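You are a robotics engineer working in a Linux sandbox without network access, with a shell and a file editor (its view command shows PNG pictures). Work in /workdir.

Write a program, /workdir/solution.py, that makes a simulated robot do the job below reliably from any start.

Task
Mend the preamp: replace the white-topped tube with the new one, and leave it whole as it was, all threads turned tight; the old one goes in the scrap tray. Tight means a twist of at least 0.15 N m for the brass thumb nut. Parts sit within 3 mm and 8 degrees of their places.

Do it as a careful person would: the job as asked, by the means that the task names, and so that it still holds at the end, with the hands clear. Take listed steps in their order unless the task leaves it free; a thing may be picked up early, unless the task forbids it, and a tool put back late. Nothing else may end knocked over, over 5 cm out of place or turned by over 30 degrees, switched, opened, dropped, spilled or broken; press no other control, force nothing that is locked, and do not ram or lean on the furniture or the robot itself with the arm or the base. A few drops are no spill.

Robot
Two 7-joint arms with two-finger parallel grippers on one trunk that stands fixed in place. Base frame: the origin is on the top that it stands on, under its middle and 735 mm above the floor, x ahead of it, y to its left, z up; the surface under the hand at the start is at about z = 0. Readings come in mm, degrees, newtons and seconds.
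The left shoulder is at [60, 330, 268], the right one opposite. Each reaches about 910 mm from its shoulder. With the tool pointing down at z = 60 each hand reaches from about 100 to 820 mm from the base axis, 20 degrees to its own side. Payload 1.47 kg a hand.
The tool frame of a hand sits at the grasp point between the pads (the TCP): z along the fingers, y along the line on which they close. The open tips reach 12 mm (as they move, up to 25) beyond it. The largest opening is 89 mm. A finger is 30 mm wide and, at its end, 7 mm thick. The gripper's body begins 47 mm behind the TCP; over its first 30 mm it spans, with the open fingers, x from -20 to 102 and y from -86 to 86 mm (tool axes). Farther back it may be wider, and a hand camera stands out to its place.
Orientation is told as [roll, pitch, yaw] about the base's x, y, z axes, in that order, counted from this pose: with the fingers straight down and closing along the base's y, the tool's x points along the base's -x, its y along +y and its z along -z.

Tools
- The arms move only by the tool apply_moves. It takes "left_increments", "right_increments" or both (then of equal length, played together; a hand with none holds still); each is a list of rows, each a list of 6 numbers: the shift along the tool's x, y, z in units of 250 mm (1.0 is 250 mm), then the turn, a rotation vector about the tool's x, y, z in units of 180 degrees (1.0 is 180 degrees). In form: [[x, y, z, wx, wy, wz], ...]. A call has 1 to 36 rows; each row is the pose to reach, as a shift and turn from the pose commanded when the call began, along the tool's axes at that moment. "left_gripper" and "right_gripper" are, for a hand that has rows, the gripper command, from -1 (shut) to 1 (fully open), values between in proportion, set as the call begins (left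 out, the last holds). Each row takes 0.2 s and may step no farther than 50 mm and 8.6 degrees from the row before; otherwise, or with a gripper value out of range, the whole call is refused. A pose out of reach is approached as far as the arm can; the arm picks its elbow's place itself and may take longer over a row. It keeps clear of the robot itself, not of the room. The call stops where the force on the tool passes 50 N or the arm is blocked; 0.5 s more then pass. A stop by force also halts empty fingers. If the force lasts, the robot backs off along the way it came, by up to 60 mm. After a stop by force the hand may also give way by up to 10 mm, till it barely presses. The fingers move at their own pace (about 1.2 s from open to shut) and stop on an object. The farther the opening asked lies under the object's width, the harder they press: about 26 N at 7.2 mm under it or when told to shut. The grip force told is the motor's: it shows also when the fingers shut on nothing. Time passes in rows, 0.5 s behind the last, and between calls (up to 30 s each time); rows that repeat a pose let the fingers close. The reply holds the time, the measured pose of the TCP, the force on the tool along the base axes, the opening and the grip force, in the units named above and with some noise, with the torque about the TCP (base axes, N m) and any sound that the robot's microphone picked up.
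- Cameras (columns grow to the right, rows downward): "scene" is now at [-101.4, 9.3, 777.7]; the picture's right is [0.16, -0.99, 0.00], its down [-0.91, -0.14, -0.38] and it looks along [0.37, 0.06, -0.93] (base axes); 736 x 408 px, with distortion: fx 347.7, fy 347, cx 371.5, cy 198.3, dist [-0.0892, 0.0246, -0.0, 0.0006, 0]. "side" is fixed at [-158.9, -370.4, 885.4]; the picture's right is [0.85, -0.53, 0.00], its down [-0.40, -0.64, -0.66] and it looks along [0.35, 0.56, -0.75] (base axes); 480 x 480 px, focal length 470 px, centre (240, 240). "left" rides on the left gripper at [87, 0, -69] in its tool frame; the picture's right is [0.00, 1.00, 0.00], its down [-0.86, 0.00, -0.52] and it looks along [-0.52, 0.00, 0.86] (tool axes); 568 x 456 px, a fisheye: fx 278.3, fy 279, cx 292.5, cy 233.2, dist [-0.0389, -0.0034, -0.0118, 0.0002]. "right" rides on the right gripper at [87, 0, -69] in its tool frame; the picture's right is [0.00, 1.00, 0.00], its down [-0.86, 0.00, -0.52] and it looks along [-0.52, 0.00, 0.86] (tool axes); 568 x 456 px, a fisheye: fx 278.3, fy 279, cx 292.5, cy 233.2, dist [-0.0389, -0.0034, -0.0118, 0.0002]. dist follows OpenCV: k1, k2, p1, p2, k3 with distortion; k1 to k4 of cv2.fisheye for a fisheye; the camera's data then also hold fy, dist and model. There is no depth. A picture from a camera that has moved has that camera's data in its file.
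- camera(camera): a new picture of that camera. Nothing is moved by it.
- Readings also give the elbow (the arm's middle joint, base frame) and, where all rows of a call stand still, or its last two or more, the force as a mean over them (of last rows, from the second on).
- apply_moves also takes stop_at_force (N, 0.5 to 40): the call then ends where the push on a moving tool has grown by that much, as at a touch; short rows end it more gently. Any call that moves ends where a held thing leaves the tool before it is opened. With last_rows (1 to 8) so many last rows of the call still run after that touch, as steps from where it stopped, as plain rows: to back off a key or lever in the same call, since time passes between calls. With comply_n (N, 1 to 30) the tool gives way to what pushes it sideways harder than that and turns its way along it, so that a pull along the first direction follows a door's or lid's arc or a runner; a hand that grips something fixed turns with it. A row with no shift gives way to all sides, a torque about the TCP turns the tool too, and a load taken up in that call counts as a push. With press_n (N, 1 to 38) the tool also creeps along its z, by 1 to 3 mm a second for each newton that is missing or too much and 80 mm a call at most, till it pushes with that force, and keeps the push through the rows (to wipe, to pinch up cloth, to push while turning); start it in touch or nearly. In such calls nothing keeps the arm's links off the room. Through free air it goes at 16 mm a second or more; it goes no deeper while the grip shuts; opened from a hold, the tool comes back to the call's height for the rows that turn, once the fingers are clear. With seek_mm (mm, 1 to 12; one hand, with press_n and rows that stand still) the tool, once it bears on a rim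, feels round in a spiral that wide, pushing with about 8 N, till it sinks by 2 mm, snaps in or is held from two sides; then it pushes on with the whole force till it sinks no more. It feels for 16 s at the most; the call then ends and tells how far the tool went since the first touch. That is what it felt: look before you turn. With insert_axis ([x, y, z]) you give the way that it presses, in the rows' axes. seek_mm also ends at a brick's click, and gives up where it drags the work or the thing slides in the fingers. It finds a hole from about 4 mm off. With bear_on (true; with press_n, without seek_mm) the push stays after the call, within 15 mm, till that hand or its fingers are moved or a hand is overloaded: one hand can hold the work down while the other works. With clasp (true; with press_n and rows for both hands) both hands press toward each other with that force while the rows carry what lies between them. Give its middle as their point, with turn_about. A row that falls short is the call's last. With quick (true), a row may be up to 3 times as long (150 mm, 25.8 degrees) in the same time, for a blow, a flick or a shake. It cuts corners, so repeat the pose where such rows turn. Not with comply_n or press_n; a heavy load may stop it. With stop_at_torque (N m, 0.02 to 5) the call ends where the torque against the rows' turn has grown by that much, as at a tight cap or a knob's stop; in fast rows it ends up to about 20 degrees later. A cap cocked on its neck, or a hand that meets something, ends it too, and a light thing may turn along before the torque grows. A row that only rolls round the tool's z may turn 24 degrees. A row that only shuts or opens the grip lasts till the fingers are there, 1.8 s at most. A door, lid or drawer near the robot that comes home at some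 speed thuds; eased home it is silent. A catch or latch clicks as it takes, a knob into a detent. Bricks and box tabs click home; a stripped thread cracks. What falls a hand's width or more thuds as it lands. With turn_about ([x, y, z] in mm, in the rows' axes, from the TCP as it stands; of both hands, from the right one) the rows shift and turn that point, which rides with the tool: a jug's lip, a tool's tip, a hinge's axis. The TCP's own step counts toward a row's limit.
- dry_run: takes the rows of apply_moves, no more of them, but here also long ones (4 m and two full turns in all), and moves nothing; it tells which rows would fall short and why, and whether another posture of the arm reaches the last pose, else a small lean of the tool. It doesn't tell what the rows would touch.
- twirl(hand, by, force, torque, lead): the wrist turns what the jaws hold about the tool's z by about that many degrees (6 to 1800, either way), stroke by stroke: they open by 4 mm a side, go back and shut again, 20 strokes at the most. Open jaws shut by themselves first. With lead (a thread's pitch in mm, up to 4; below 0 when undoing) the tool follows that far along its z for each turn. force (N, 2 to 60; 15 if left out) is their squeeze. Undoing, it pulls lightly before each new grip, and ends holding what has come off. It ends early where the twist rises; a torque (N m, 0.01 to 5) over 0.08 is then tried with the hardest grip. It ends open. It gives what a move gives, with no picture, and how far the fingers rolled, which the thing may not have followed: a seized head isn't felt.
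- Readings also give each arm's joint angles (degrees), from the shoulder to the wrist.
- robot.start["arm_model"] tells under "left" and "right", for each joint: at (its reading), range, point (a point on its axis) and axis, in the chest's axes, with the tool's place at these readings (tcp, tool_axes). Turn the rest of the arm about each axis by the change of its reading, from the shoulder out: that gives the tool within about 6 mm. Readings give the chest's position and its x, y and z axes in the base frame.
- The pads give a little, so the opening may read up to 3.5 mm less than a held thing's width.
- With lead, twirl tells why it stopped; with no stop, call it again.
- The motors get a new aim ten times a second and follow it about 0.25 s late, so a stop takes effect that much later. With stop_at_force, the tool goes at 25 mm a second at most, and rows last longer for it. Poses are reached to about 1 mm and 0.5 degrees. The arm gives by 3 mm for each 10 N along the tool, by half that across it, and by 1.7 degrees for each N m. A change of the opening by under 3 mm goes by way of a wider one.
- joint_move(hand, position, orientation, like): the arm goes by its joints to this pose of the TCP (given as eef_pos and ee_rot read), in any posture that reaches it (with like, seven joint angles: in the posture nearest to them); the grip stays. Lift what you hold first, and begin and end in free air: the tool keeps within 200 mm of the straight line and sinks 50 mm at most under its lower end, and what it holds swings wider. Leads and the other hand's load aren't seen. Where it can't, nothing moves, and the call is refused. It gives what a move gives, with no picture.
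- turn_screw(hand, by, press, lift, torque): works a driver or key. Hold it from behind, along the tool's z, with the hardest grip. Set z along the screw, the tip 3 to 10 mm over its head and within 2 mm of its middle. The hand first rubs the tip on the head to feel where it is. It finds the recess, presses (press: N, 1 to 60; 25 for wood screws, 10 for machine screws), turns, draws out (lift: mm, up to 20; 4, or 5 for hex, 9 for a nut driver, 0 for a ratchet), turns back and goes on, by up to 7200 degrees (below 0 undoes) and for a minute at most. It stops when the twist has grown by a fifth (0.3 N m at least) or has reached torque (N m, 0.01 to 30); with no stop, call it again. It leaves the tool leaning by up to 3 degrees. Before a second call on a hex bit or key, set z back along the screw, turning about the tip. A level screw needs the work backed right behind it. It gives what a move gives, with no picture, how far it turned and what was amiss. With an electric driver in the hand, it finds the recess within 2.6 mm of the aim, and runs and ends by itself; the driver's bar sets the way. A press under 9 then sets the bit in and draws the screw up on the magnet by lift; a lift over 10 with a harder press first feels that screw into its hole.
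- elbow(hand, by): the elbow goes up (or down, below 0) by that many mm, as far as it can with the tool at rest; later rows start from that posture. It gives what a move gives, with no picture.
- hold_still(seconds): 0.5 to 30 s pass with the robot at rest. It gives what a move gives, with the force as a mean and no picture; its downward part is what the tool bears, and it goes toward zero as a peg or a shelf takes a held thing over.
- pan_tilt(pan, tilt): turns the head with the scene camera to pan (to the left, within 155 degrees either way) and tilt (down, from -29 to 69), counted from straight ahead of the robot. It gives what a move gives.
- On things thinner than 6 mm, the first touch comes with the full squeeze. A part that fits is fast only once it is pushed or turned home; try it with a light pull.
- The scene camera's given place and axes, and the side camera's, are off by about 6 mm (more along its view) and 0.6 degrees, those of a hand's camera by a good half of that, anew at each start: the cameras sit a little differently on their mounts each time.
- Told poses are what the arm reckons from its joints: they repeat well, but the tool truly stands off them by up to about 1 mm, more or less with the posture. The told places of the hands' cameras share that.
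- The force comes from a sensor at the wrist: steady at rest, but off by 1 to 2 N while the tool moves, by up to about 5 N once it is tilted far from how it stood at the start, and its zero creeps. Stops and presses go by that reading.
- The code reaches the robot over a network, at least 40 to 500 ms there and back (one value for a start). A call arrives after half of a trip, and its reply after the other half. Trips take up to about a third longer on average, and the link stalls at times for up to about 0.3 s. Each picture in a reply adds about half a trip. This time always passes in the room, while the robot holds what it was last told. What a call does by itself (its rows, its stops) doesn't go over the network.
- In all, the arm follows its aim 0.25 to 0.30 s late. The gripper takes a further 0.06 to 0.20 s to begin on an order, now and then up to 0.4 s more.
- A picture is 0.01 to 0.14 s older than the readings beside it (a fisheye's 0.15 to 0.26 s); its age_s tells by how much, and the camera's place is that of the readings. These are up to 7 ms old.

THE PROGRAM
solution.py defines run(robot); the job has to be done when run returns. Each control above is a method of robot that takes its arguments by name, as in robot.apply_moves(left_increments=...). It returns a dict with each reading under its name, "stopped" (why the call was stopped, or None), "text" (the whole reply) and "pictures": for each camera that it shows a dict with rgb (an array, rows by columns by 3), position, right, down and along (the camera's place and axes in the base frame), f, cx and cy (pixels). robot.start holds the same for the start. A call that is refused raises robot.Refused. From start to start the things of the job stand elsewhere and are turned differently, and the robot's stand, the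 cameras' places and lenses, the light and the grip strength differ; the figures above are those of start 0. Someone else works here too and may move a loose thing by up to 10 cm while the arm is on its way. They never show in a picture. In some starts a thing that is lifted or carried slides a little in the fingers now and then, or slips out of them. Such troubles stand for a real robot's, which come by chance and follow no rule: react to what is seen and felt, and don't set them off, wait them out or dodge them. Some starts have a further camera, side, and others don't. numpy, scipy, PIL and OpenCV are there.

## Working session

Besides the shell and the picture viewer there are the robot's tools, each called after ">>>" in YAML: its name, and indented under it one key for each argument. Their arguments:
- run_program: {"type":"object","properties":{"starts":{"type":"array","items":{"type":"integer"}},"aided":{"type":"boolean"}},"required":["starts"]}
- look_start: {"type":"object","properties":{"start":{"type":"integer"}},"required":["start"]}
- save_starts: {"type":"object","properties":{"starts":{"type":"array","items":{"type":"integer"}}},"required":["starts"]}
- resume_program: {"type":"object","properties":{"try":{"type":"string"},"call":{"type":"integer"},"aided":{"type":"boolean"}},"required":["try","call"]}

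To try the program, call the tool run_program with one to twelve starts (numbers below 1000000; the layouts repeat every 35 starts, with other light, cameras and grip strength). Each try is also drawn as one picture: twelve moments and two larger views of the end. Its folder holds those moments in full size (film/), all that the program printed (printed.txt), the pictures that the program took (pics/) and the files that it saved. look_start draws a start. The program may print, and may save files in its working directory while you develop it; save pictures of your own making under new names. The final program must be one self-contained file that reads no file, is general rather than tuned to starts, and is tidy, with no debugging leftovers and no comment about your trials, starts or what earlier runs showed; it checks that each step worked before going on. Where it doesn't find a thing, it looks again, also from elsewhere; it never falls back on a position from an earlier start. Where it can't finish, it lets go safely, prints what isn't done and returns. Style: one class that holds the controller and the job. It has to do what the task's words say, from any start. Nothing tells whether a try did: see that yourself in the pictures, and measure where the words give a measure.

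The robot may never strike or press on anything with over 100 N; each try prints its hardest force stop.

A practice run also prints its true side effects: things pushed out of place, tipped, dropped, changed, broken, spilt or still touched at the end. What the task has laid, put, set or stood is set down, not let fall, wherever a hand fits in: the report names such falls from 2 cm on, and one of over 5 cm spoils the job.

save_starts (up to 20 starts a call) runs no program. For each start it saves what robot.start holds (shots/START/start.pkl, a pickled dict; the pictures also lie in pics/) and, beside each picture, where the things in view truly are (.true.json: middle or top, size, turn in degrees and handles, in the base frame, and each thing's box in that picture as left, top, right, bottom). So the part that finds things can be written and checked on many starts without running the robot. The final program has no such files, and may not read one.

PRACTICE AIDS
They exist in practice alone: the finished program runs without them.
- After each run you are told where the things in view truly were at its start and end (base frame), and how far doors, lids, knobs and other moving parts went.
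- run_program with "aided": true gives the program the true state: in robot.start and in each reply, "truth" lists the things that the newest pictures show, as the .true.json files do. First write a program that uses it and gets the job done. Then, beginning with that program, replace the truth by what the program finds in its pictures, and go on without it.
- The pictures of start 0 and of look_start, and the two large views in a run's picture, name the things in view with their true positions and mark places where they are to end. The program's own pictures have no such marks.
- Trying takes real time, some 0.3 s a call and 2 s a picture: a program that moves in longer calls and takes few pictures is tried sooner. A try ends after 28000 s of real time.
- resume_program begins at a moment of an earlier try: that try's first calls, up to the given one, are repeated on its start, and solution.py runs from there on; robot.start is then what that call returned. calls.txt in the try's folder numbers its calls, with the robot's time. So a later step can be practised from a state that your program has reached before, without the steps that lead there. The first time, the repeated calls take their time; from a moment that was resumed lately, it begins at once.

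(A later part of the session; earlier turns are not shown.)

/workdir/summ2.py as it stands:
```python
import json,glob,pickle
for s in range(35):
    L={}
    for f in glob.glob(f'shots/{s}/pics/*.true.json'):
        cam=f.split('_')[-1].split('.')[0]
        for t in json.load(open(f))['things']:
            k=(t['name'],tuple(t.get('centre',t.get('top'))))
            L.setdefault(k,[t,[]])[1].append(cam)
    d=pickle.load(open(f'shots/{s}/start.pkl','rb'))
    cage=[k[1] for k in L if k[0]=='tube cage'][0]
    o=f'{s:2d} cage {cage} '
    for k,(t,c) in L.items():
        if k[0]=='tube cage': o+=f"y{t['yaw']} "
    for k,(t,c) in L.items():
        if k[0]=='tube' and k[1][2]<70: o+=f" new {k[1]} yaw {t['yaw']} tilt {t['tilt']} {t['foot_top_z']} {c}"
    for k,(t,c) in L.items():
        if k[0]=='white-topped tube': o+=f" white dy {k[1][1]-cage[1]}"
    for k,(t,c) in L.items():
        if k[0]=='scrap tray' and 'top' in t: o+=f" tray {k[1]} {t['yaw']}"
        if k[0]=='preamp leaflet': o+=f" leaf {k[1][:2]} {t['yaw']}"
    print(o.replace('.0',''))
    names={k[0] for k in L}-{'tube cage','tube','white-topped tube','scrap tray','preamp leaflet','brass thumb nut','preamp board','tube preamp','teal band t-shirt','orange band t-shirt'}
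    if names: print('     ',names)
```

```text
move right [279.8 195.  209.6] -> [279.3, 195.1, 209.5] [-0.2, 0.3, -25.1] F [-0.1, -0.6, 0.3] w 88.8 0.0 stop None t 29.7
move right [275. 200. 210.] -> [275.3, 200.8, 210.0] [0.0, 0.1, -89.9] F [-0.2, -0.3, 0.4] w 88.8 0.0 stop None t 32.2
move right [245. 200. 210.] -> [244.5, 199.4, 209.8] [-0.2, 0.0, -180.0] F [0.1, 0.0, 0.0] w 88.8 0.0 stop None t 35.9
move right [275. 180. 260.] -> [275.1, 180.2, 260.6] [-0.2, 0.2, 110.0] F [0.1, 0.0, 0.4] w 88.8 0.0 stop None t 39.0

start 22: the program ran to its end; ended at 41 s after 29 calls; force stops 0; side effects: none; picture: runs/014_start22/film.png
truly, at the start (base frame, mm): tube cage middle [245.0, 200.0, 81.0], turned -90.0 degrees; tube middle [245.0, 226.0, 77.0], turned -90.0 degrees; tube middle [244.0, 339.0, 23.0], turned -36.0 degrees; brass thumb nut middle [245.0, 268.0, 129.0], turned -90.0 degrees; brass thumb nut middle [245.0, 132.0, 129.0], turned -90.0 degrees; white-topped tube middle [245.0, 174.0, 77.0], turned -90.0 degrees; scrap tray top [257.0, -227.0, 4.0], turned -113.0 degrees; preamp leaflet middle [503.0, 109.0, 133.0], turned -91.0 degrees; tube preamp middle [269.0, 200.0, 72.0], turned -90.0 degrees; preamp board middle [275.0, 200.0, 12.0], turned -90.0 degrees; teal band t-shirt middle [455.0, 622.0, 36.0], its own corners (two of the hem, then the upper outer ends) [[376.0, 622.0, 2.0], [448.0, 633.0, 2.0], [502.0, 529.0, 1.0], [400.0, 705.0, 1.0]], the middle of its top edge [537.0, 609.0, 5.0], 19% lying open
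truly, at the end (base frame, mm): tube cage middle [245.0, 199.0, 81.0], turned -90.0 degrees; tube middle [245.0, 225.0, 77.0], turned -90.0 degrees; tube middle [244.0, 339.0, 23.0], turned -36.0 degrees; brass thumb nut middle [245.0, 267.0, 129.0], turned -96.0 degrees; brass thumb nut middle [245.0, 131.0, 129.0], turned -90.0 degrees; white-topped tube middle [245.0, 173.0, 77.0], turned -90.0 degrees; scrap tray top [257.0, -227.0, 4.0], turned -113.0 degrees; tube preamp middle [269.0, 199.0, 72.0], turned -90.0 degrees; preamp board middle [275.0, 200.0, 12.0], turned -90.0 degrees; preamp leaflet middle [503.0, 109.0, 133.0], turned -91.0 degrees
move right [ 300 -100  330] -> [299.7, -100.8, 329.1] [0.1, 0.0, 0.0] F [0.1, 0.0, 0.3] w 88.7 0.0 stop None t 1.9
move left [375. 400. 290.] -> [374.8, 400.2, 290.4] [-0.1, 0.2, -0.1] F [0.1, 0.2, 0.2] w 88.7 0.0 stop None t 3.3
move left [345. 530. 290.] -> [344.3, 529.6, 289.9] [-0.3, -0.1, 90.3] F [-0.1, 0.0, 0.1] w 88.7 0.0 stop None t 7.1
move left [305. 470. 290.] -> [335.8, 516.5, 289.8] [-0.2, -0.2, 109.8] F [0.0, 0.0, 0.4] w 88.7 0.0 stop None t 9.1
move left [355. 390. 290.] -> [335.8, 516.6, 289.8] [-0.2, -0.1, 109.8] F [0.2, 0.3, 0.1] w 88.7 0.1 stop None t 10.5
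move left [289.8 339.  170. ] -> [335.8, 516.6, 289.8] [-0.2, -0.1, 109.8] F [0.2, 0.1, 0.0] w 88.7 0.0 stop None t 11.9
move left [289.8 339.  170. ] -> [335.8, 516.6, 289.8] [-0.2, -0.1, 109.8] F [0.2, 0.2, 0.1] w 88.7 0.1 stop None t 13.3
move left [289.8 339.  170. ] -> [331.5, 495.9, 282.1] [-0.8, 0.0, 110.2] F [0.2, 0.2, 0.0] w 88.7 0.1 stop stopped in row 3 (left hand): the arm was blocked (upper arm on something outside); the commanded pose is now the measured one t 15.8
move left [289.8 339.  300. ] -> [316.1, 442.1, 290.4] [-1.8, 0.1, 110.6] F [0.4, 0.2, 0.2] w 88.7 0.0 stop stopped in row 4 (left hand): the arm was blocked (upper arm on something outside); the commanded pose is now the measured one t 17.6
time: 22.6 | left_eef_pos: [-468.9, 576.2, 160.4] | left_ee_rot: [0.1, -0.1, -25.0] | left_force: [-0.1, 0.1, 0.4] | left_moment: [0.0, -0.01, 0.0] | left_grip_width: 88.7 | left_grasp_force: 0.0 | left_joint angles: [-152.3, 25.2, -3.3, 94.7, 1.8, 60.2, -1.1] | the left upper arm leant on something, up to 11 N | hardest press of base, trunk or arm so far: 33 N | stops so far: 2
move right [255. 140. 260.] -> [254.6, 140.3, 259.7] [-0.2, 0.0, 0.0] F [-0.2, 0.7, 0.0] w 88.7 0.1 stop None t 25.4
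move right [285. 190. 210.] -> [285.3, 189.6, 210.5] [0.3, 0.1, 40.2] F [0.2, 0.6, 0.2] w 88.7 0.0 stop None t 27.8
move right [280.2 194.8 210.2] -> [280.0, 195.4, 210.3] [0.1, -0.2, -25.2] F [0.1, 0.5, 0.0] w 88.7 0.0 stop None t 30.8
move right [275. 200. 210.] -> [275.5, 199.8, 209.7] [-0.1, -0.1, -90.1] F [-0.2, 0.6, 0.0] w 88.7 0.0 stop None t 33.5
move right [245. 200. 210.] -> [244.4, 199.5, 210.3] [0.1, 0.1, -179.8] F [-0.1, 0.5, 0.1] w 88.7 0.0 stop None t 37.0
move right [275. 180. 260.] -> [275.3, 179.4, 259.1] [-0.3, -0.2, 109.8] F [0.1, 0.6, 0.1] w 88.7 0.1 stop None t 40.2

start 24: the program ran to its end; ended at 33 s after 29 calls; force stops 0; side effects: none; picture: runs/014_start24/film.png
truly, at the start (base frame, mm): tube cage middle [245.0, 200.0, 81.0], turned -90.0 degrees; tube middle [245.0, 226.0, 77.0], turned -90.0 degrees; tube middle [155.0, 404.0, 14.0], turned 51.0 degrees; brass thumb nut middle [245.0, 268.0, 129.0], turned -90.0 degrees; brass thumb nut middle [245.0, 132.0, 129.0], turned -90.0 degrees; white-topped tube middle [245.0, 174.0, 77.0], turned -90.0 degrees; scrap tray top [201.0, -217.0, 4.0], turned -83.0 degrees; teal band t-shirt middle [455.0, 622.0, 36.0], its own corners (two of the hem, then the upper outer ends) [[376.0, 622.0, 2.0], [448.0, 633.0, 2.0], [502.0, 529.0, 1.0], [400.0, 705.0, 1.0]], the middle of its top edge [537.0, 609.0, 5.0], 19% lying open; preamp leaflet middle [520.0, 222.0, 133.0], turned -101.0 degrees; tube preamp middle [269.0, 200.0, 72.0], turned -90.0 degrees; preamp board middle [275.0, 200.0, 12.0], turned -90.0 degrees
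truly, at the end (base frame, mm): tube cage middle [245.0, 200.0, 81.0], turned -90.0 degrees; tube middle [245.0, 226.0, 77.0], turned -90.0 degrees; tube middle [155.0, 404.0, 14.0], turned 51.0 degrees; brass thumb nut middle [245.0, 268.0, 129.0], turned -91.0 degrees; brass thumb nut middle [245.0, 132.0, 129.0], turned -90.0 degrees; white-topped tube middle [245.0, 174.0, 77.0], turned -90.0 degrees; scrap tray top [201.0, -217.0, 4.0], turned -83.0 degrees; tube preamp middle [269.0, 200.0, 72.0], turned -90.0 degrees; preamp board middle [275.0, 200.0, 12.0], turned -90.0 degrees; preamp leaflet middle [520.0, 222.0, 133.0], turned -101.0 degrees
move right [ 300 -100  330] -> [300.0, -100.6, 329.9] [0.1, 0.0, -0.1] F [0.2, 0.1, 0.2] w 88.8 0.1 stop None t 1.8
move left [375. 400. 290.] -> [374.5, 399.9, 289.8] [0.0, 0.1, 0.0] F [-0.1, 0.0, -0.4] w 88.8 0.1 stop None t 2.8
move left [345. 530. 290.] -> [345.2, 530.1, 289.9] [0.0, -0.1, 90.1] F [-0.7, -0.1, -0.5] w 88.8 0.1 stop None t 6.0
move left [305. 470. 290.] -> [336.6, 517.1, 290.3] [0.0, -0.2, 110.0] F [-0.2, -0.1, -0.6] w 88.8 0.0 stop None t 7.6
move left [355. 390. 290.] -> [336.5, 516.9, 290.4] [0.0, -0.1, 110.0] F [0.0, 0.0, -0.3] w 88.8 0.0 stop None t 8.5
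move left [277.8 404.  170. ] -> [336.5, 517.0, 290.4] [0.0, -0.1, 110.0] F [0.0, 0.3, 0.0] w 88.8 0.1 stop None t 9.4
move left [277.8 404.  170. ] -> [336.5, 517.0, 290.4] [0.0, -0.1, 110.0] F [-0.1, 0.0, 0.1] w 88.8 0.1 stop None t 10.2
move left [277.8 404.  170. ] -> [328.3, 503.0, 279.3] [-0.7, 0.2, 110.3] F [-0.1, 0.0, -0.3] w 88.8 0.0 stop stopped in row 3 (left hand): the arm was blocked (upper arm on something outside); the commanded pose is now the measured one t 12.2
move left [277.8 404.  300. ] -> [277.5, 404.1, 299.7] [-0.9, 0.1, 110.3] F [0.0, 0.4, -0.1] w 88.8 0.1 stop None t 13.7
time: 17.8 | left_eef_pos: [-468.1, 576.1, 160.5] | left_ee_rot: [-0.1, 0.0, -24.8] | left_force: [-0.4, -0.1, 0.1] | left_moment: [0.02, -0.04, 0.01] | left_grip_width: 88.8 | left_grasp_force: 0.0 | left_joint angles: [-150.3, 25.1, -5.6, 95.0, 2.6, 60.0, -1.4] | stops so far: 1
move right [255. 140. 260.] -> [254.8, 140.0, 259.7] [-0.1, 0.0, -0.1] F [-0.3, 0.2, 0.2] w 88.8 0.0 stop None t 20.1
move right [285. 190. 210.] -> [285.0, 190.3, 210.5] [-0.1, 0.0, 40.2] F [-0.1, 0.0, 0.4] w 88.8 0.1 stop None t 22.0
move right [280.  195.2 210.2] -> [279.5, 195.1, 210.4] [-0.1, 0.0, -25.1] F [0.1, -0.1, 0.1] w 88.8 0.1 stop None t 24.5
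move right [275. 200. 210.] -> [275.3, 199.8, 209.8] [-0.2, 0.0, -90.1] F [0.2, 0.2, 0.3] w 88.8 0.0 stop None t 26.9
move right [245. 200. 210.] -> [245.4, 199.6, 210.0] [-0.1, 0.2, -179.9] F [0.2, 0.2, 0.1] w 88.8 0.0 stop None t 30.0
move right [275. 180. 260.] -> [275.0, 179.6, 260.2] [-0.1, -0.2, 110.0] F [0.1, 0.1, 0.0] w 88.8 0.0 stop None t 32.9

start 34: the program ran to its end; ended at 39 s after 28 calls; force stops 0; side effects: none; picture: runs/014_start34/film.png
truly, at the start (base frame, mm): tube cage middle [245.0, 200.0, 81.0], turned -90.0 degrees; tube middle [245.0, 226.0, 77.0], turned -90.0 degrees; tube middle [212.0, 40.0, 46.0], turned 74.0 degrees; brass thumb nut middle [245.0, 268.0, 129.0], turned -90.0 degrees; brass thumb nut middle [245.0, 132.0, 129.0], turned -90.0 degrees; white-topped tube middle [245.0, 174.0, 77.0], turned -90.0 degrees; scrap tray top [214.0, -244.0, 4.0], turned -72.0 degrees; preamp leaflet middle [506.0, 239.0, 133.0], turned -89.0 degrees; tube preamp middle [269.0, 200.0, 72.0], turned -90.0 degrees; preamp board middle [275.0, 200.0, 12.0], turned -90.0 degrees; orange band t-shirt middle [445.0, -222.0, 36.0], its own corners (two of the hem, then the upper outer ends) [[524.0, -222.0, 2.0], [452.0, -233.0, 2.0], [398.0, -129.0, 1.0], [500.0, -305.0, 1.0]], the middle of its top edge [363.0, -209.0, 5.0], 19% lying open; teal band t-shirt middle [455.0, 622.0, 36.0], its own corners (two of the hem, then the upper outer ends) [[376.0, 622.0, 2.0], [448.0, 633.0, 2.0], [502.0, 529.0, 1.0], [400.0, 705.0, 1.0]], the middle of its top edge [537.0, 609.0, 5.0], 19% lying open
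truly, at the end (base frame, mm): tube cage middle [245.0, 200.0, 81.0], turned -90.0 degrees; tube middle [245.0, 226.0, 77.0], turned -90.0 degrees; tube middle [212.0, 40.0, 46.0], turned 74.0 degrees; brass thumb nut middle [245.0, 268.0, 129.0], turned -90.0 degrees; brass thumb nut middle [245.0, 132.0, 129.0], turned -90.0 degrees; white-topped tube middle [245.0, 174.0, 77.0], turned -90.0 degrees; scrap tray top [214.0, -244.0, 4.0], turned -72.0 degrees; tube preamp middle [269.0, 200.0, 72.0], turned -90.0 degrees; preamp board middle [275.0, 200.0, 12.0], turned -90.0 degrees; scrap tray middle [214.0, -244.0, 14.0], turned -72.0 degrees; preamp leaflet middle [506.0, 239.0, 133.0], turned -89.0 degrees; orange band t-shirt middle [445.0, -222.0, 36.0], its own corners (two of the hem, then the upper outer ends) [[524.0, -222.0, 2.0], [452.0, -233.0, 2.0], [398.0, -129.0, 1.0], [500.0, -305.0, 1.0]], the middle of its top edge [363.0, -209.0, 5.0], 19% lying open
move right [ 300 -100  330] -> [300.0, -99.6, 329.1] [0.1, 0.0, -0.1] F [0.0, 0.3, 0.1] w 88.7 0.1 stop None t 2.0
move left [375. 400. 290.] -> [375.1, 399.9, 289.7] [0.0, 0.1, 0.0] F [0.1, -0.2, 0.0] w 88.7 0.0 stop None t 3.5
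move left [345. 530. 290.] -> [345.2, 530.4, 289.9] [0.1, -0.3, 90.0] F [0.5, 0.1, 0.3] w 88.7 0.1 stop None t 7.0
move left [305. 470. 290.] -> [335.8, 517.3, 290.1] [0.1, 0.0, 109.8] F [0.3, 0.1, -0.1] w 88.7 0.1 stop None t 8.7
move left [355. 390. 290.] -> [335.8, 517.1, 290.2] [0.1, 0.1, 109.8] F [0.1, 0.0, -0.2] w 88.7 0.0 stop None t 9.9
time: 14.8 | left_eef_pos: [-467.9, 576.1, 160.7] | left_ee_rot: [-0.1, -0.1, -25.2] | left_force: [0.0, -0.1, 0.2] | left_moment: [0.01, -0.01, 0.0] | left_grip_width: 88.7 | left_grasp_force: 0.0 | left_joint angles: [-151.3, 25.0, -4.4, 95.0, 2.1, 60.1, -1.6]
move right [255. 140. 260.] -> [254.5, 140.2, 259.6] [0.0, 0.1, -0.1] F [0.6, 0.0, -0.1] w 88.7 0.0 stop None t 17.5
move right [285. 190. 210.] -> [285.8, 190.0, 210.4] [0.1, -0.1, 40.1] F [-0.1, -0.1, -0.2] w 88.7 0.0 stop None t 19.7
move right [280.4 195.  210.2] -> [280.3, 195.1, 210.5] [0.1, -0.1, -25.1] F [0.8, 0.1, -0.2] w 88.7 0.0 stop None t 22.4
move right [275. 200. 210.] -> [275.0, 199.5, 209.6] [0.0, -0.1, -90.0] F [0.4, 0.0, 0.0] w 88.7 0.0 stop None t 24.9
move right [245. 200. 210.] -> [244.9, 200.2, 210.2] [0.1, 0.0, -179.9] F [0.1, -0.4, 0.0] w 88.7 0.0 stop None t 28.4
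move right [275. 180. 260.] -> [274.8, 180.1, 260.6] [-0.1, -0.1, 110.1] F [0.0, 0.0, 0.0] w 88.7 0.1 stop None t 31.3
move right [212.  40. 200.] -> [211.8, 39.1, 199.2] [-0.2, -0.1, 110.3] F [0.1, -0.1, -0.1] w 88.7 0.0 stop None t 33.4
move right [212.  40. 200.] -> [212.7, 40.4, 199.9] [0.3, -0.2, 179.9] F [0.0, -0.2, -0.2] w 88.7 0.1 stop None t 36.4
move right [212.  40. 200.] -> [211.6, 40.2, 200.1] [0.2, -0.1, -119.9] F [0.0, -0.3, 0.2] w 88.7 0.0 stop None t 39.0
```

```bash
cd /workdir; ls; cat lib.py; cat mont.py; cat solution.py; ls runs; python summ2.py
```

```text
__pycache__
lib.py
mont.py
pics
runs
sh.sh
shots
solution.py
start0
summ.py
summ2.py
t1.py
v
import numpy as np, cv2, pickle, time
from scipy.spatial.transform import Rotation as Rot
R0=np.diag([-1.,1.,-1.])
def RPY(r=0,p=0,y=0): return Rot.from_euler('xyz',[r,p,y],degrees=True).as_matrix()@R0
def project(pic,P):
    P=np.atleast_2d(np.asarray(P,float))-np.asarray(pic['position'])
    x,y,z=P@np.asarray(pic['right']),P@np.asarray(pic['down']),P@np.asarray(pic['along'])
    fx=pic['f'];fy=pic.get('fy',fx);k=pic.get('dist',np.zeros(5))
    if pic.get('model')=='fisheye':
        r=np.hypot(x,y)+1e-9;t=np.arctan2(r,z);t2=t*t
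        s=t*(1+t2*(k[0]+t2*(k[1]+t2*(k[2]+t2*k[3]))))/r
        a,b=x*s,y*s
    else:
        x,y=x/z,y/z;r2=x*x+y*y;s=1+r2*(k[0]+r2*(k[1]+r2*k[4]))
        a=x*s+2*k[2]*x*y+k[3]*(r2+2*x*x);b=y*s+k[2]*(r2+2*y*y)+2*k[3]*x*y
    return np.stack([a*fx+pic['cx'],b*fy+pic['cy']],1)
def rays(pic,uv):
    uv=np.atleast_2d(np.asarray(uv,float))
    fx=pic['f'];fy=pic.get('fy',fx);k=pic.get('dist',np.zeros(5))
    a,b=(uv[:,0]-pic['cx'])/fx,(uv[:,1]-pic['cy'])/fy
    if pic.get('model')=='fisheye':
        d=np.hypot(a,b)+1e-9;t=d.copy()
        for _ in range(12):
            t2=t*t;t=d/(1+t2*(k[0]+t2*(k[1]+t2*(k[2]+t2*k[3]))))
        v=np.stack([a/d*np.sin(t),b/d*np.sin(t),np.cos(t)],1)
    else:
        x,y=a.copy(),b.copy()
        for _ in range(12):
            r2=x*x+y*y;s=1+r2*(k[0]+r2*(k[1]+r2*k[4]))
            x,y=(a-2*k[2]*x*y-k[3]*(r2+2*x*x))/s,(b-k[2]*(r2+2*y*y)-2*k[3]*x*y)/s
        v=np.stack([x,y,np.ones_like(x)],1);v/=np.linalg.norm(v,axis=1)[:,None]
    return v@np.array([pic['right'],pic['down'],pic['along']],float)
def onplane(pic,uv,z):
    d=rays(pic,uv);p=np.asarray(pic['position'],float)
    return p+d*((z-p[2])/d[:,2])[:,None]
class Ctl:
    def __init__(s,robot):
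        s.r=robot;s.last=dict(robot.start);s.n=0;s.pics={}
    def upd(s,rep):
        s.last.update(rep);return rep
    def pose(s,h): return np.array(s.last[h+'_eef_pos'],float),RPY(*s.last[h+'_ee_rot'])
    def rows(s,h,p,R,step=35,ang=7.5):
        p0,Ra=s.pose(h)
        d=Ra.T@(np.asarray(p,float)-p0);w=Rot.from_matrix(Ra.T@R).as_rotvec(degrees=True)
        n=int(max(1,np.ceil(np.linalg.norm(d)/step),np.ceil(np.linalg.norm(w)/ang)))
        return [list(map(float,np.r_[d/250*(i/n),w/180*(i/n)])) for i in range(1,n+1)]
    def move(s,h,p,R=None,g=None,step=35,ang=7.5,hold=0,**kw):
        if R is None: R=s.pose(h)[1]
        while True:
            rows=s.rows(h,p,R,step,ang);more=len(rows)>36-hold
            rows=rows[:36-hold];rows+=[rows[-1]]*hold
            a={h+'_increments':rows}
            if g is not None: a[h+'_gripper']=g
            rep=s.upd(s.r.apply_moves(**a,**kw))
            print('move',h,np.round(p,1),'->',rep[h+'_eef_pos'],rep[h+'_ee_rot'],'F',rep[h+'_force'],'w',rep[h+'_grip_width'],rep[h+'_grasp_force'],'stop',rep['stopped'],'t',rep['time'])
            if not more or rep['stopped']: return rep
    def look(s,cam,name):
        rep=s.r.camera(camera=cam);p=rep['pictures'][cam]
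        p=dict(p);p['state']={k:v for k,v in s.last.items() if k not in('pictures','text','arm_model')};p['truth']=rep.get('truth')
        pickle.dump(p,open(name+'.pkl','wb'));cv2.imwrite(name+'.png',p['rgb'][:,:,::-1]);return p
G=lambda w: w/89*2-1
def short(r,h='right'):
    o='left' if h=='right' else 'right'
    print(' | '.join(l for l in r['text'].split('\n') if not l.startswith((o,'chest','head',h+'_elbow'))))
def tr(r,key): print('   TRUTH',[(t['name'],t.get('centre'),t.get('yaw'),t.get('tilt')) for t in r['truth'] if key in t['name'] and 'preamp' not in t['name']])
def fk(model,q,chest=np.array([0,0,268.])):
    R=np.eye(3);t=np.zeros(3);pts=[]
    for a,p,ax,qq in zip(model['at'],model['point'],model['axis'],q):
        p=np.array(p);pts.append(R@p+t+chest)
        r=Rot.from_rotvec(np.array(ax)*np.radians(qq-a)).as_matrix()
        t=t+R@(p-r@p);R=R@r
    return R@np.array(model['tcp'])+t+chest,R@np.array(model['tool_axes']).T,np.array(pts)
def rpy(R): return Rot.from_matrix(R@R0).as_euler('xyz',degrees=True)
def longrows(c,h,p,R):
    return c.rows(h,p,R,step=4000,ang=60)
np.set_printoptions(precision=1,suppress=True)
def jmove(c,h,q,m):
    p,R,_=fk(m[h],q)
    r=c.upd(c.r.joint_move(hand=h,position=list(map(float,p)),orientation=list(map(float,rpy(R))),like=list(map(float,q))));short(r,h);return r
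def grip(c,h,w,n=3):
    r=c.upd(c.r.apply_moves(**{h+'_increments':[[0]*6]*n,h+'_gripper':max(-1,min(1,G(w)))}));print('grip',w,r[h+'_grip_width'],r[h+'_grasp_force'],r[h+'_force'],r[h+'_eef_pos']);return r
def yawmove(c,h,p,y0,y1):
    p0,_=c.pose(h);n=int(np.ceil(abs(y1-y0)/100)) or 1
    for i in range(1,n+1): r=c.move(h,p0+(np.array(p)-p0)*i/n,RPY(0,0,y0+(y1-y0)*i/n))
    return r
import sys,cv2,numpy as np
out,cols,sc=sys.argv[1],int(sys.argv[2]),float(sys.argv[3])
ims=[cv2.imread(f) for f in sys.argv[4:]]
ims=[cv2.resize(i,None,fx=sc,fy=sc,interpolation=cv2.INTER_CUBIC if sc>1 else cv2.INTER_AREA) for i in ims]
H=max(i.shape[0] for i in ims);W=max(i.shape[1] for i in ims)
o=np.zeros((H*((len(ims)+cols-1)//cols),W*cols,3),np.uint8)
for k,(i,f) in enumerate(zip(ims,sys.argv[4:])):
    i=i.copy();cv2.putText(i,f[-28:],(4,14),0,.45,(0,255,255),1)
    o[k//cols*H:k//cols*H+i.shape[0],k%cols*W:k%cols*W+i.shape[1]]=i
cv2.imwrite(out,o)
import sys,os
sys.path.insert(0,'/workdir')
from lib import *
def run(robot):
    c=Ctl(robot);m=robot.start['arm_model']
    T=robot.start['truth']
    C=np.array([t for t in T if t['name']=='tube cage'][0]['centre'])*[1,1,0]
    N=np.array([t for t in T if t['name']=='tube' and t['centre'][2]<70][0]['centre'])
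    c.move('right',[300,-100,330],RPY(0,0,0))
    y0=0
    for k,(d,y) in enumerate([((130,200,290),0),((100,330,290),90),((60,270,290),180),((110,190,290),260)]):
        yawmove(c,'left',C+d,y0,y);y0=y;c.look('left',f'L{k}')
    if N[1]>C[1]+90:
        for k,y in enumerate([250,180,110]):
            p=np.array([max(N[0],60+np.sqrt(max(0,230**2-(N[1]-330)**2))),N[1],170])
            yawmove(c,'left',p,y0,y);y0=y;c.look('left',f'N{k}')
        c.move('left',p+[0,0,130])
    jmove(c,'left',[-155,25,0,95,0,60,0],m)
    c.look('scene','S0')
    y0=0
    for k,(d,y) in enumerate([((10,-60,260),0),((40,-10,210),40),((30,0,210),-90),((0,0,210),-180),((30,-20,260),-250)]):
        yawmove(c,'right',C+d,y0,y);y0=y;c.look('right',f'R{k}')
    if N[1]<=C[1]+90:
        for k,y in enumerate([-250,-180,-120]):
            p=np.array([max(N[0],150),min(N[1],160),200])
            yawmove(c,'right',p,y0,y);y0=y;c.look('right',f'N{k}')
003_start0
004_start0
005_start0
006_start0
007_start0
008_start0
009_start0
010_start0
011_start0
012_start0
013_start0
014_start0
014_start1
014_start10
014_start11
014_start13
014_start18
014_start19
014_start2
014_start22
014_start24
014_start34
014_start6
 0 cage (195, 150, 81) y-90  new (87, 220, 37) yaw 159 tilt 0 [0, 74] ['side', 'scene', 'right', 'left'] white dy -26 tray (229, -220, 4) -89 leaf (511, 132) -94
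 1 cage (195, 150, 81) y-90  new (223, 383, 46) yaw 158 tilt 0 [9, 83] ['side', 'scene', 'right', 'left'] white dy -26 tray (229, -198, 4) -108 leaf (495, 104) -75
 2 cage (245, 200, 81) y-90  new (338, 330, 36) yaw -170 tilt 53 [-1, 73] ['side', 'scene', 'right', 'left'] white dy -26 tray (239, -235, 4) -82 leaf (529, 218) -96
 3 cage (245, 200, 81) y-90  new (230, 340, 46) yaw -56 tilt 0 [9, 83] ['side', 'scene', 'right', 'left'] white dy -26 tray (229, -238, 4) -93 leaf (504, 210) -91
 4 cage (245, 200, 81) y-90  new (134, 182, 37) yaw 74 tilt 0 [0, 74] ['side', 'scene', 'right', 'left'] white dy -26 tray (247, -205, 4) -91 leaf (511, 218) -92
 5 cage (245, 200, 81) y-90  new (232, 423, 46) yaw 99 tilt 0 [9, 83] ['side', 'scene', 'right', 'left'] white dy -26 tray (260, -228, 4) -77 leaf (557, 165) -92
 6 cage (195, 150, 81) y-90  new (240, 283, 35) yaw -54 tilt 57 [-3, 73] ['side', 'scene', 'right', 'left'] tray (221, -213, 4) -86 leaf (491, 109) -89
 7 cage (245, 200, 81) y-90  new (201, 349, 46) yaw 50 tilt 0 [9, 83] ['side', 'scene', 'right', 'left'] white dy -26 tray (222, -240, 4) -95 leaf (529, 182) -103
 8 cage (245, 200, 81) y-90  new (141, 221, 37) yaw 119 tilt 0 [0, 74] ['side', 'scene', 'right', 'left'] white dy -26 tray (251, -224, 4) -73 leaf (509, 205) -86
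 9 cage (245, 200, 81) y-90  new (251, 452, 37) yaw 1 tilt 0 [0, 74] ['side', 'scene', 'right', 'left'] white dy -26 tray (242, -231, 4) -114 leaf (573, 168) -81
10 cage (245, 250, 81) y-90  new (331, 598, 15) yaw 66 tilt 92 [-6, 35] ['side', 'scene', 'right', 'left'] white dy -26 tray (244, -194, 4) -109 leaf (544, 217) -86
11 cage (245, 200, 81) y-90  new (151, 142, 37) yaw 58 tilt 0 [0, 74] ['side', 'scene', 'right', 'left'] white dy -26 tray (254, -232, 4) -78 leaf (486, 250) -89
12 cage (195, 150, 81) y-90  new (183, 373, 46) yaw -111 tilt 0 [9, 83] ['side', 'scene', 'right', 'left'] white dy -26 tray (225, -227, 4) -82 leaf (491, 94) -82
13 cage (245, 200, 81) y-90  new (193, 337, 46) yaw 69 tilt 0 [9, 83] ['side', 'scene', 'right', 'left'] white dy -26 tray (280, -236, 4) -85 leaf (547, 204) -82
14 cage (245, 200, 81) y-90  new (308, 421, 46) yaw 90 tilt 0 [9, 83] ['side', 'scene', 'right', 'left'] white dy -26 tray (252, -216, 4) -84 leaf (523, 228) -103
15 cage (245, 200, 81) y-90  new (246, 472, 37) yaw -96 tilt 0 [0, 74] ['side', 'scene', 'right', 'left'] white dy -26 tray (215, -212, 4) -94 leaf (569, 107) -90
16 cage (245, 200, 81) y-90  new (303, 434, 46) yaw 39 tilt 0 [9, 83] ['side', 'scene', 'right', 'left'] white dy -26 tray (203, -225, 4) -102 leaf (541, 129) -101
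17 cage (245, 200, 81) y-90  new (336, 345, 46) yaw 129 tilt 0 [9, 83] ['side', 'scene', 'right', 'left'] white dy -26 tray (261, -214, 4) -95 leaf (500, 97) -92
18 cage (195, 150, 81) y-90  new (209, 291, 23) yaw -39 tilt 92 [5, 42] ['side', 'scene', 'right', 'left'] white dy -26 tray (223, -291, 4) -96 leaf (505, 98) -89
19 cage (245, 200, 81) y-90  new (175, 349, 37) yaw -117 tilt 0 [0, 74] ['side', 'scene', 'right', 'left'] white dy -26 tray (232, -238, 4) -109 leaf (510, 232) -84
20 cage (245, 200, 81) y-90  new (270, 429, 46) yaw -169 tilt 0 [9, 83] ['side', 'scene', 'right', 'left'] white dy -26 tray (255, -212, 4) -94 leaf (528, 138) -92
21 cage (245, 200, 81) y-90  new (259, 462, 37) yaw 83 tilt 0 [0, 74] ['side', 'scene', 'right', 'left'] tray (247, -226, 4) -69 leaf (552, 108) -103
22 cage (245, 200, 81) y-90  new (244, 339, 23) yaw -36 tilt 92 [5, 42] ['side', 'scene', 'right', 'left'] white dy -26 tray (257, -227, 4) -113 leaf (503, 109) -91
23 cage (195, 150, 81) y-90  new (95, 142, 37) yaw 117 tilt 0 [0, 74] ['side', 'scene', 'right', 'left'] white dy -26 tray (215, -288, 4) -84 leaf (502, 63) -73
24 cage (245, 200, 81) y-90  new (155, 404, 14) yaw 51 tilt 92 [-4, 33] ['side', 'scene', 'right', 'left'] white dy -26 tray (201, -217, 4) -83 leaf (520, 222) -101
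25 cage (245, 200, 81) y-90  new (134, 228, 37) yaw 77 tilt 0 [0, 74] ['side', 'scene', 'right', 'left'] white dy -26 tray (245, -218, 4) -94 leaf (510, 142) -89
26 cage (245, 200, 81) y-90  new (272, 362, 46) yaw 32 tilt 0 [9, 83] ['side', 'scene', 'right', 'left'] white dy -26 tray (280, -194, 4) -105 leaf (512, 179) -88
27 cage (245, 200, 81) y-90  new (283, 438, 46) yaw 42 tilt 0 [9, 83] ['side', 'scene', 'right', 'left'] white dy -26 tray (259, -215, 4) -78 leaf (494, 110) -87
28 cage (245, 200, 81) y-90  new (267, 415, 46) yaw 148 tilt 0 [9, 83] ['side', 'scene', 'right', 'left'] white dy -26 tray (278, -228, 4) -98 leaf (505, 210) -89
29 cage (245, 200, 81) y-90  new (341, 331, 36) yaw -31 tilt 55 [-2, 73] ['side', 'scene', 'right', 'left'] white dy -26 tray (222, -244, 4) -68 leaf (556, 114) -78
30 cage (245, 200, 81) y-90  new (136, 195, 37) yaw 152 tilt 0 [0, 74] ['side', 'scene', 'right', 'left'] white dy -26 tray (254, -242, 4) -101 leaf (536, 123) -86
31 cage (245, 200, 81) y-90  new (314, 334, 46) yaw 84 tilt 0 [9, 83] ['side', 'scene', 'right', 'left'] white dy -26 tray (233, -245, 4) -105 leaf (535, 161) -85
32 cage (245, 200, 81) y-90  new (281, 451, 37) yaw -77 tilt 0 [0, 74] ['side', 'scene', 'right', 'left'] white dy -26 tray (200, -239, 4) -109 leaf (554, 138) -99
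33 cage (245, 200, 81) y-90  new (273, 395, 46) yaw 76 tilt 0 [9, 83] ['side', 'scene', 'right', 'left'] white dy -26 tray (268, -232, 4) -103 leaf (504, 210) -96
34 cage (245, 200, 81) y-90  new (212, 40, 46) yaw 74 tilt 0 [9, 83] ['side', 'scene', 'right', 'left'] white dy -26 tray (214, -244, 4) -72 leaf (506, 239) -89
```

View /workdir/start0/pics/000_scene.png

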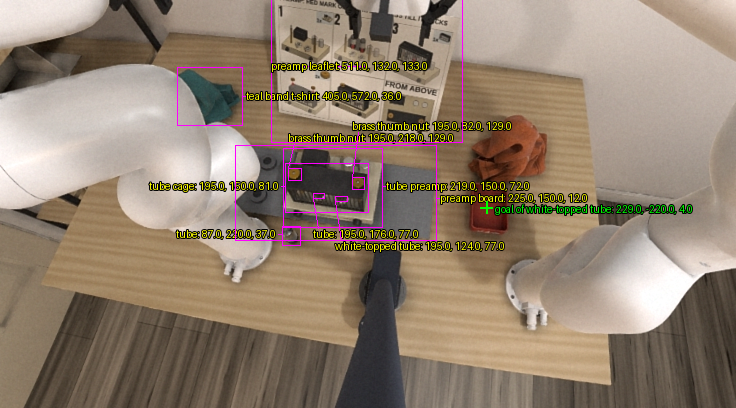

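```bash
cd /workdir; d=runs/014_start0; python mont.py v/m.png 3 1 $d/L0.png $d/L1.png $d/R0.png $d/R1.png $d/R2.png $d/R3.png $d/R4.png $d/N0.png $d/S0.png; ls $d
```

```text
L0.pkl
L0.png
L1.pkl
L1.png
L2.pkl
L2.png
L3.pkl
L3.png
N0.pkl
N0.png
N1.pkl
N1.png
N2.pkl
N2.png
R0.pkl
R0.png
R1.pkl
R1.png
R2.pkl
R2.png
R3.pkl
R3.png
R4.pkl
R4.png
S0.pkl
S0.png
calls.txt
film
film.png
pics
printed.txt
solution.py
```

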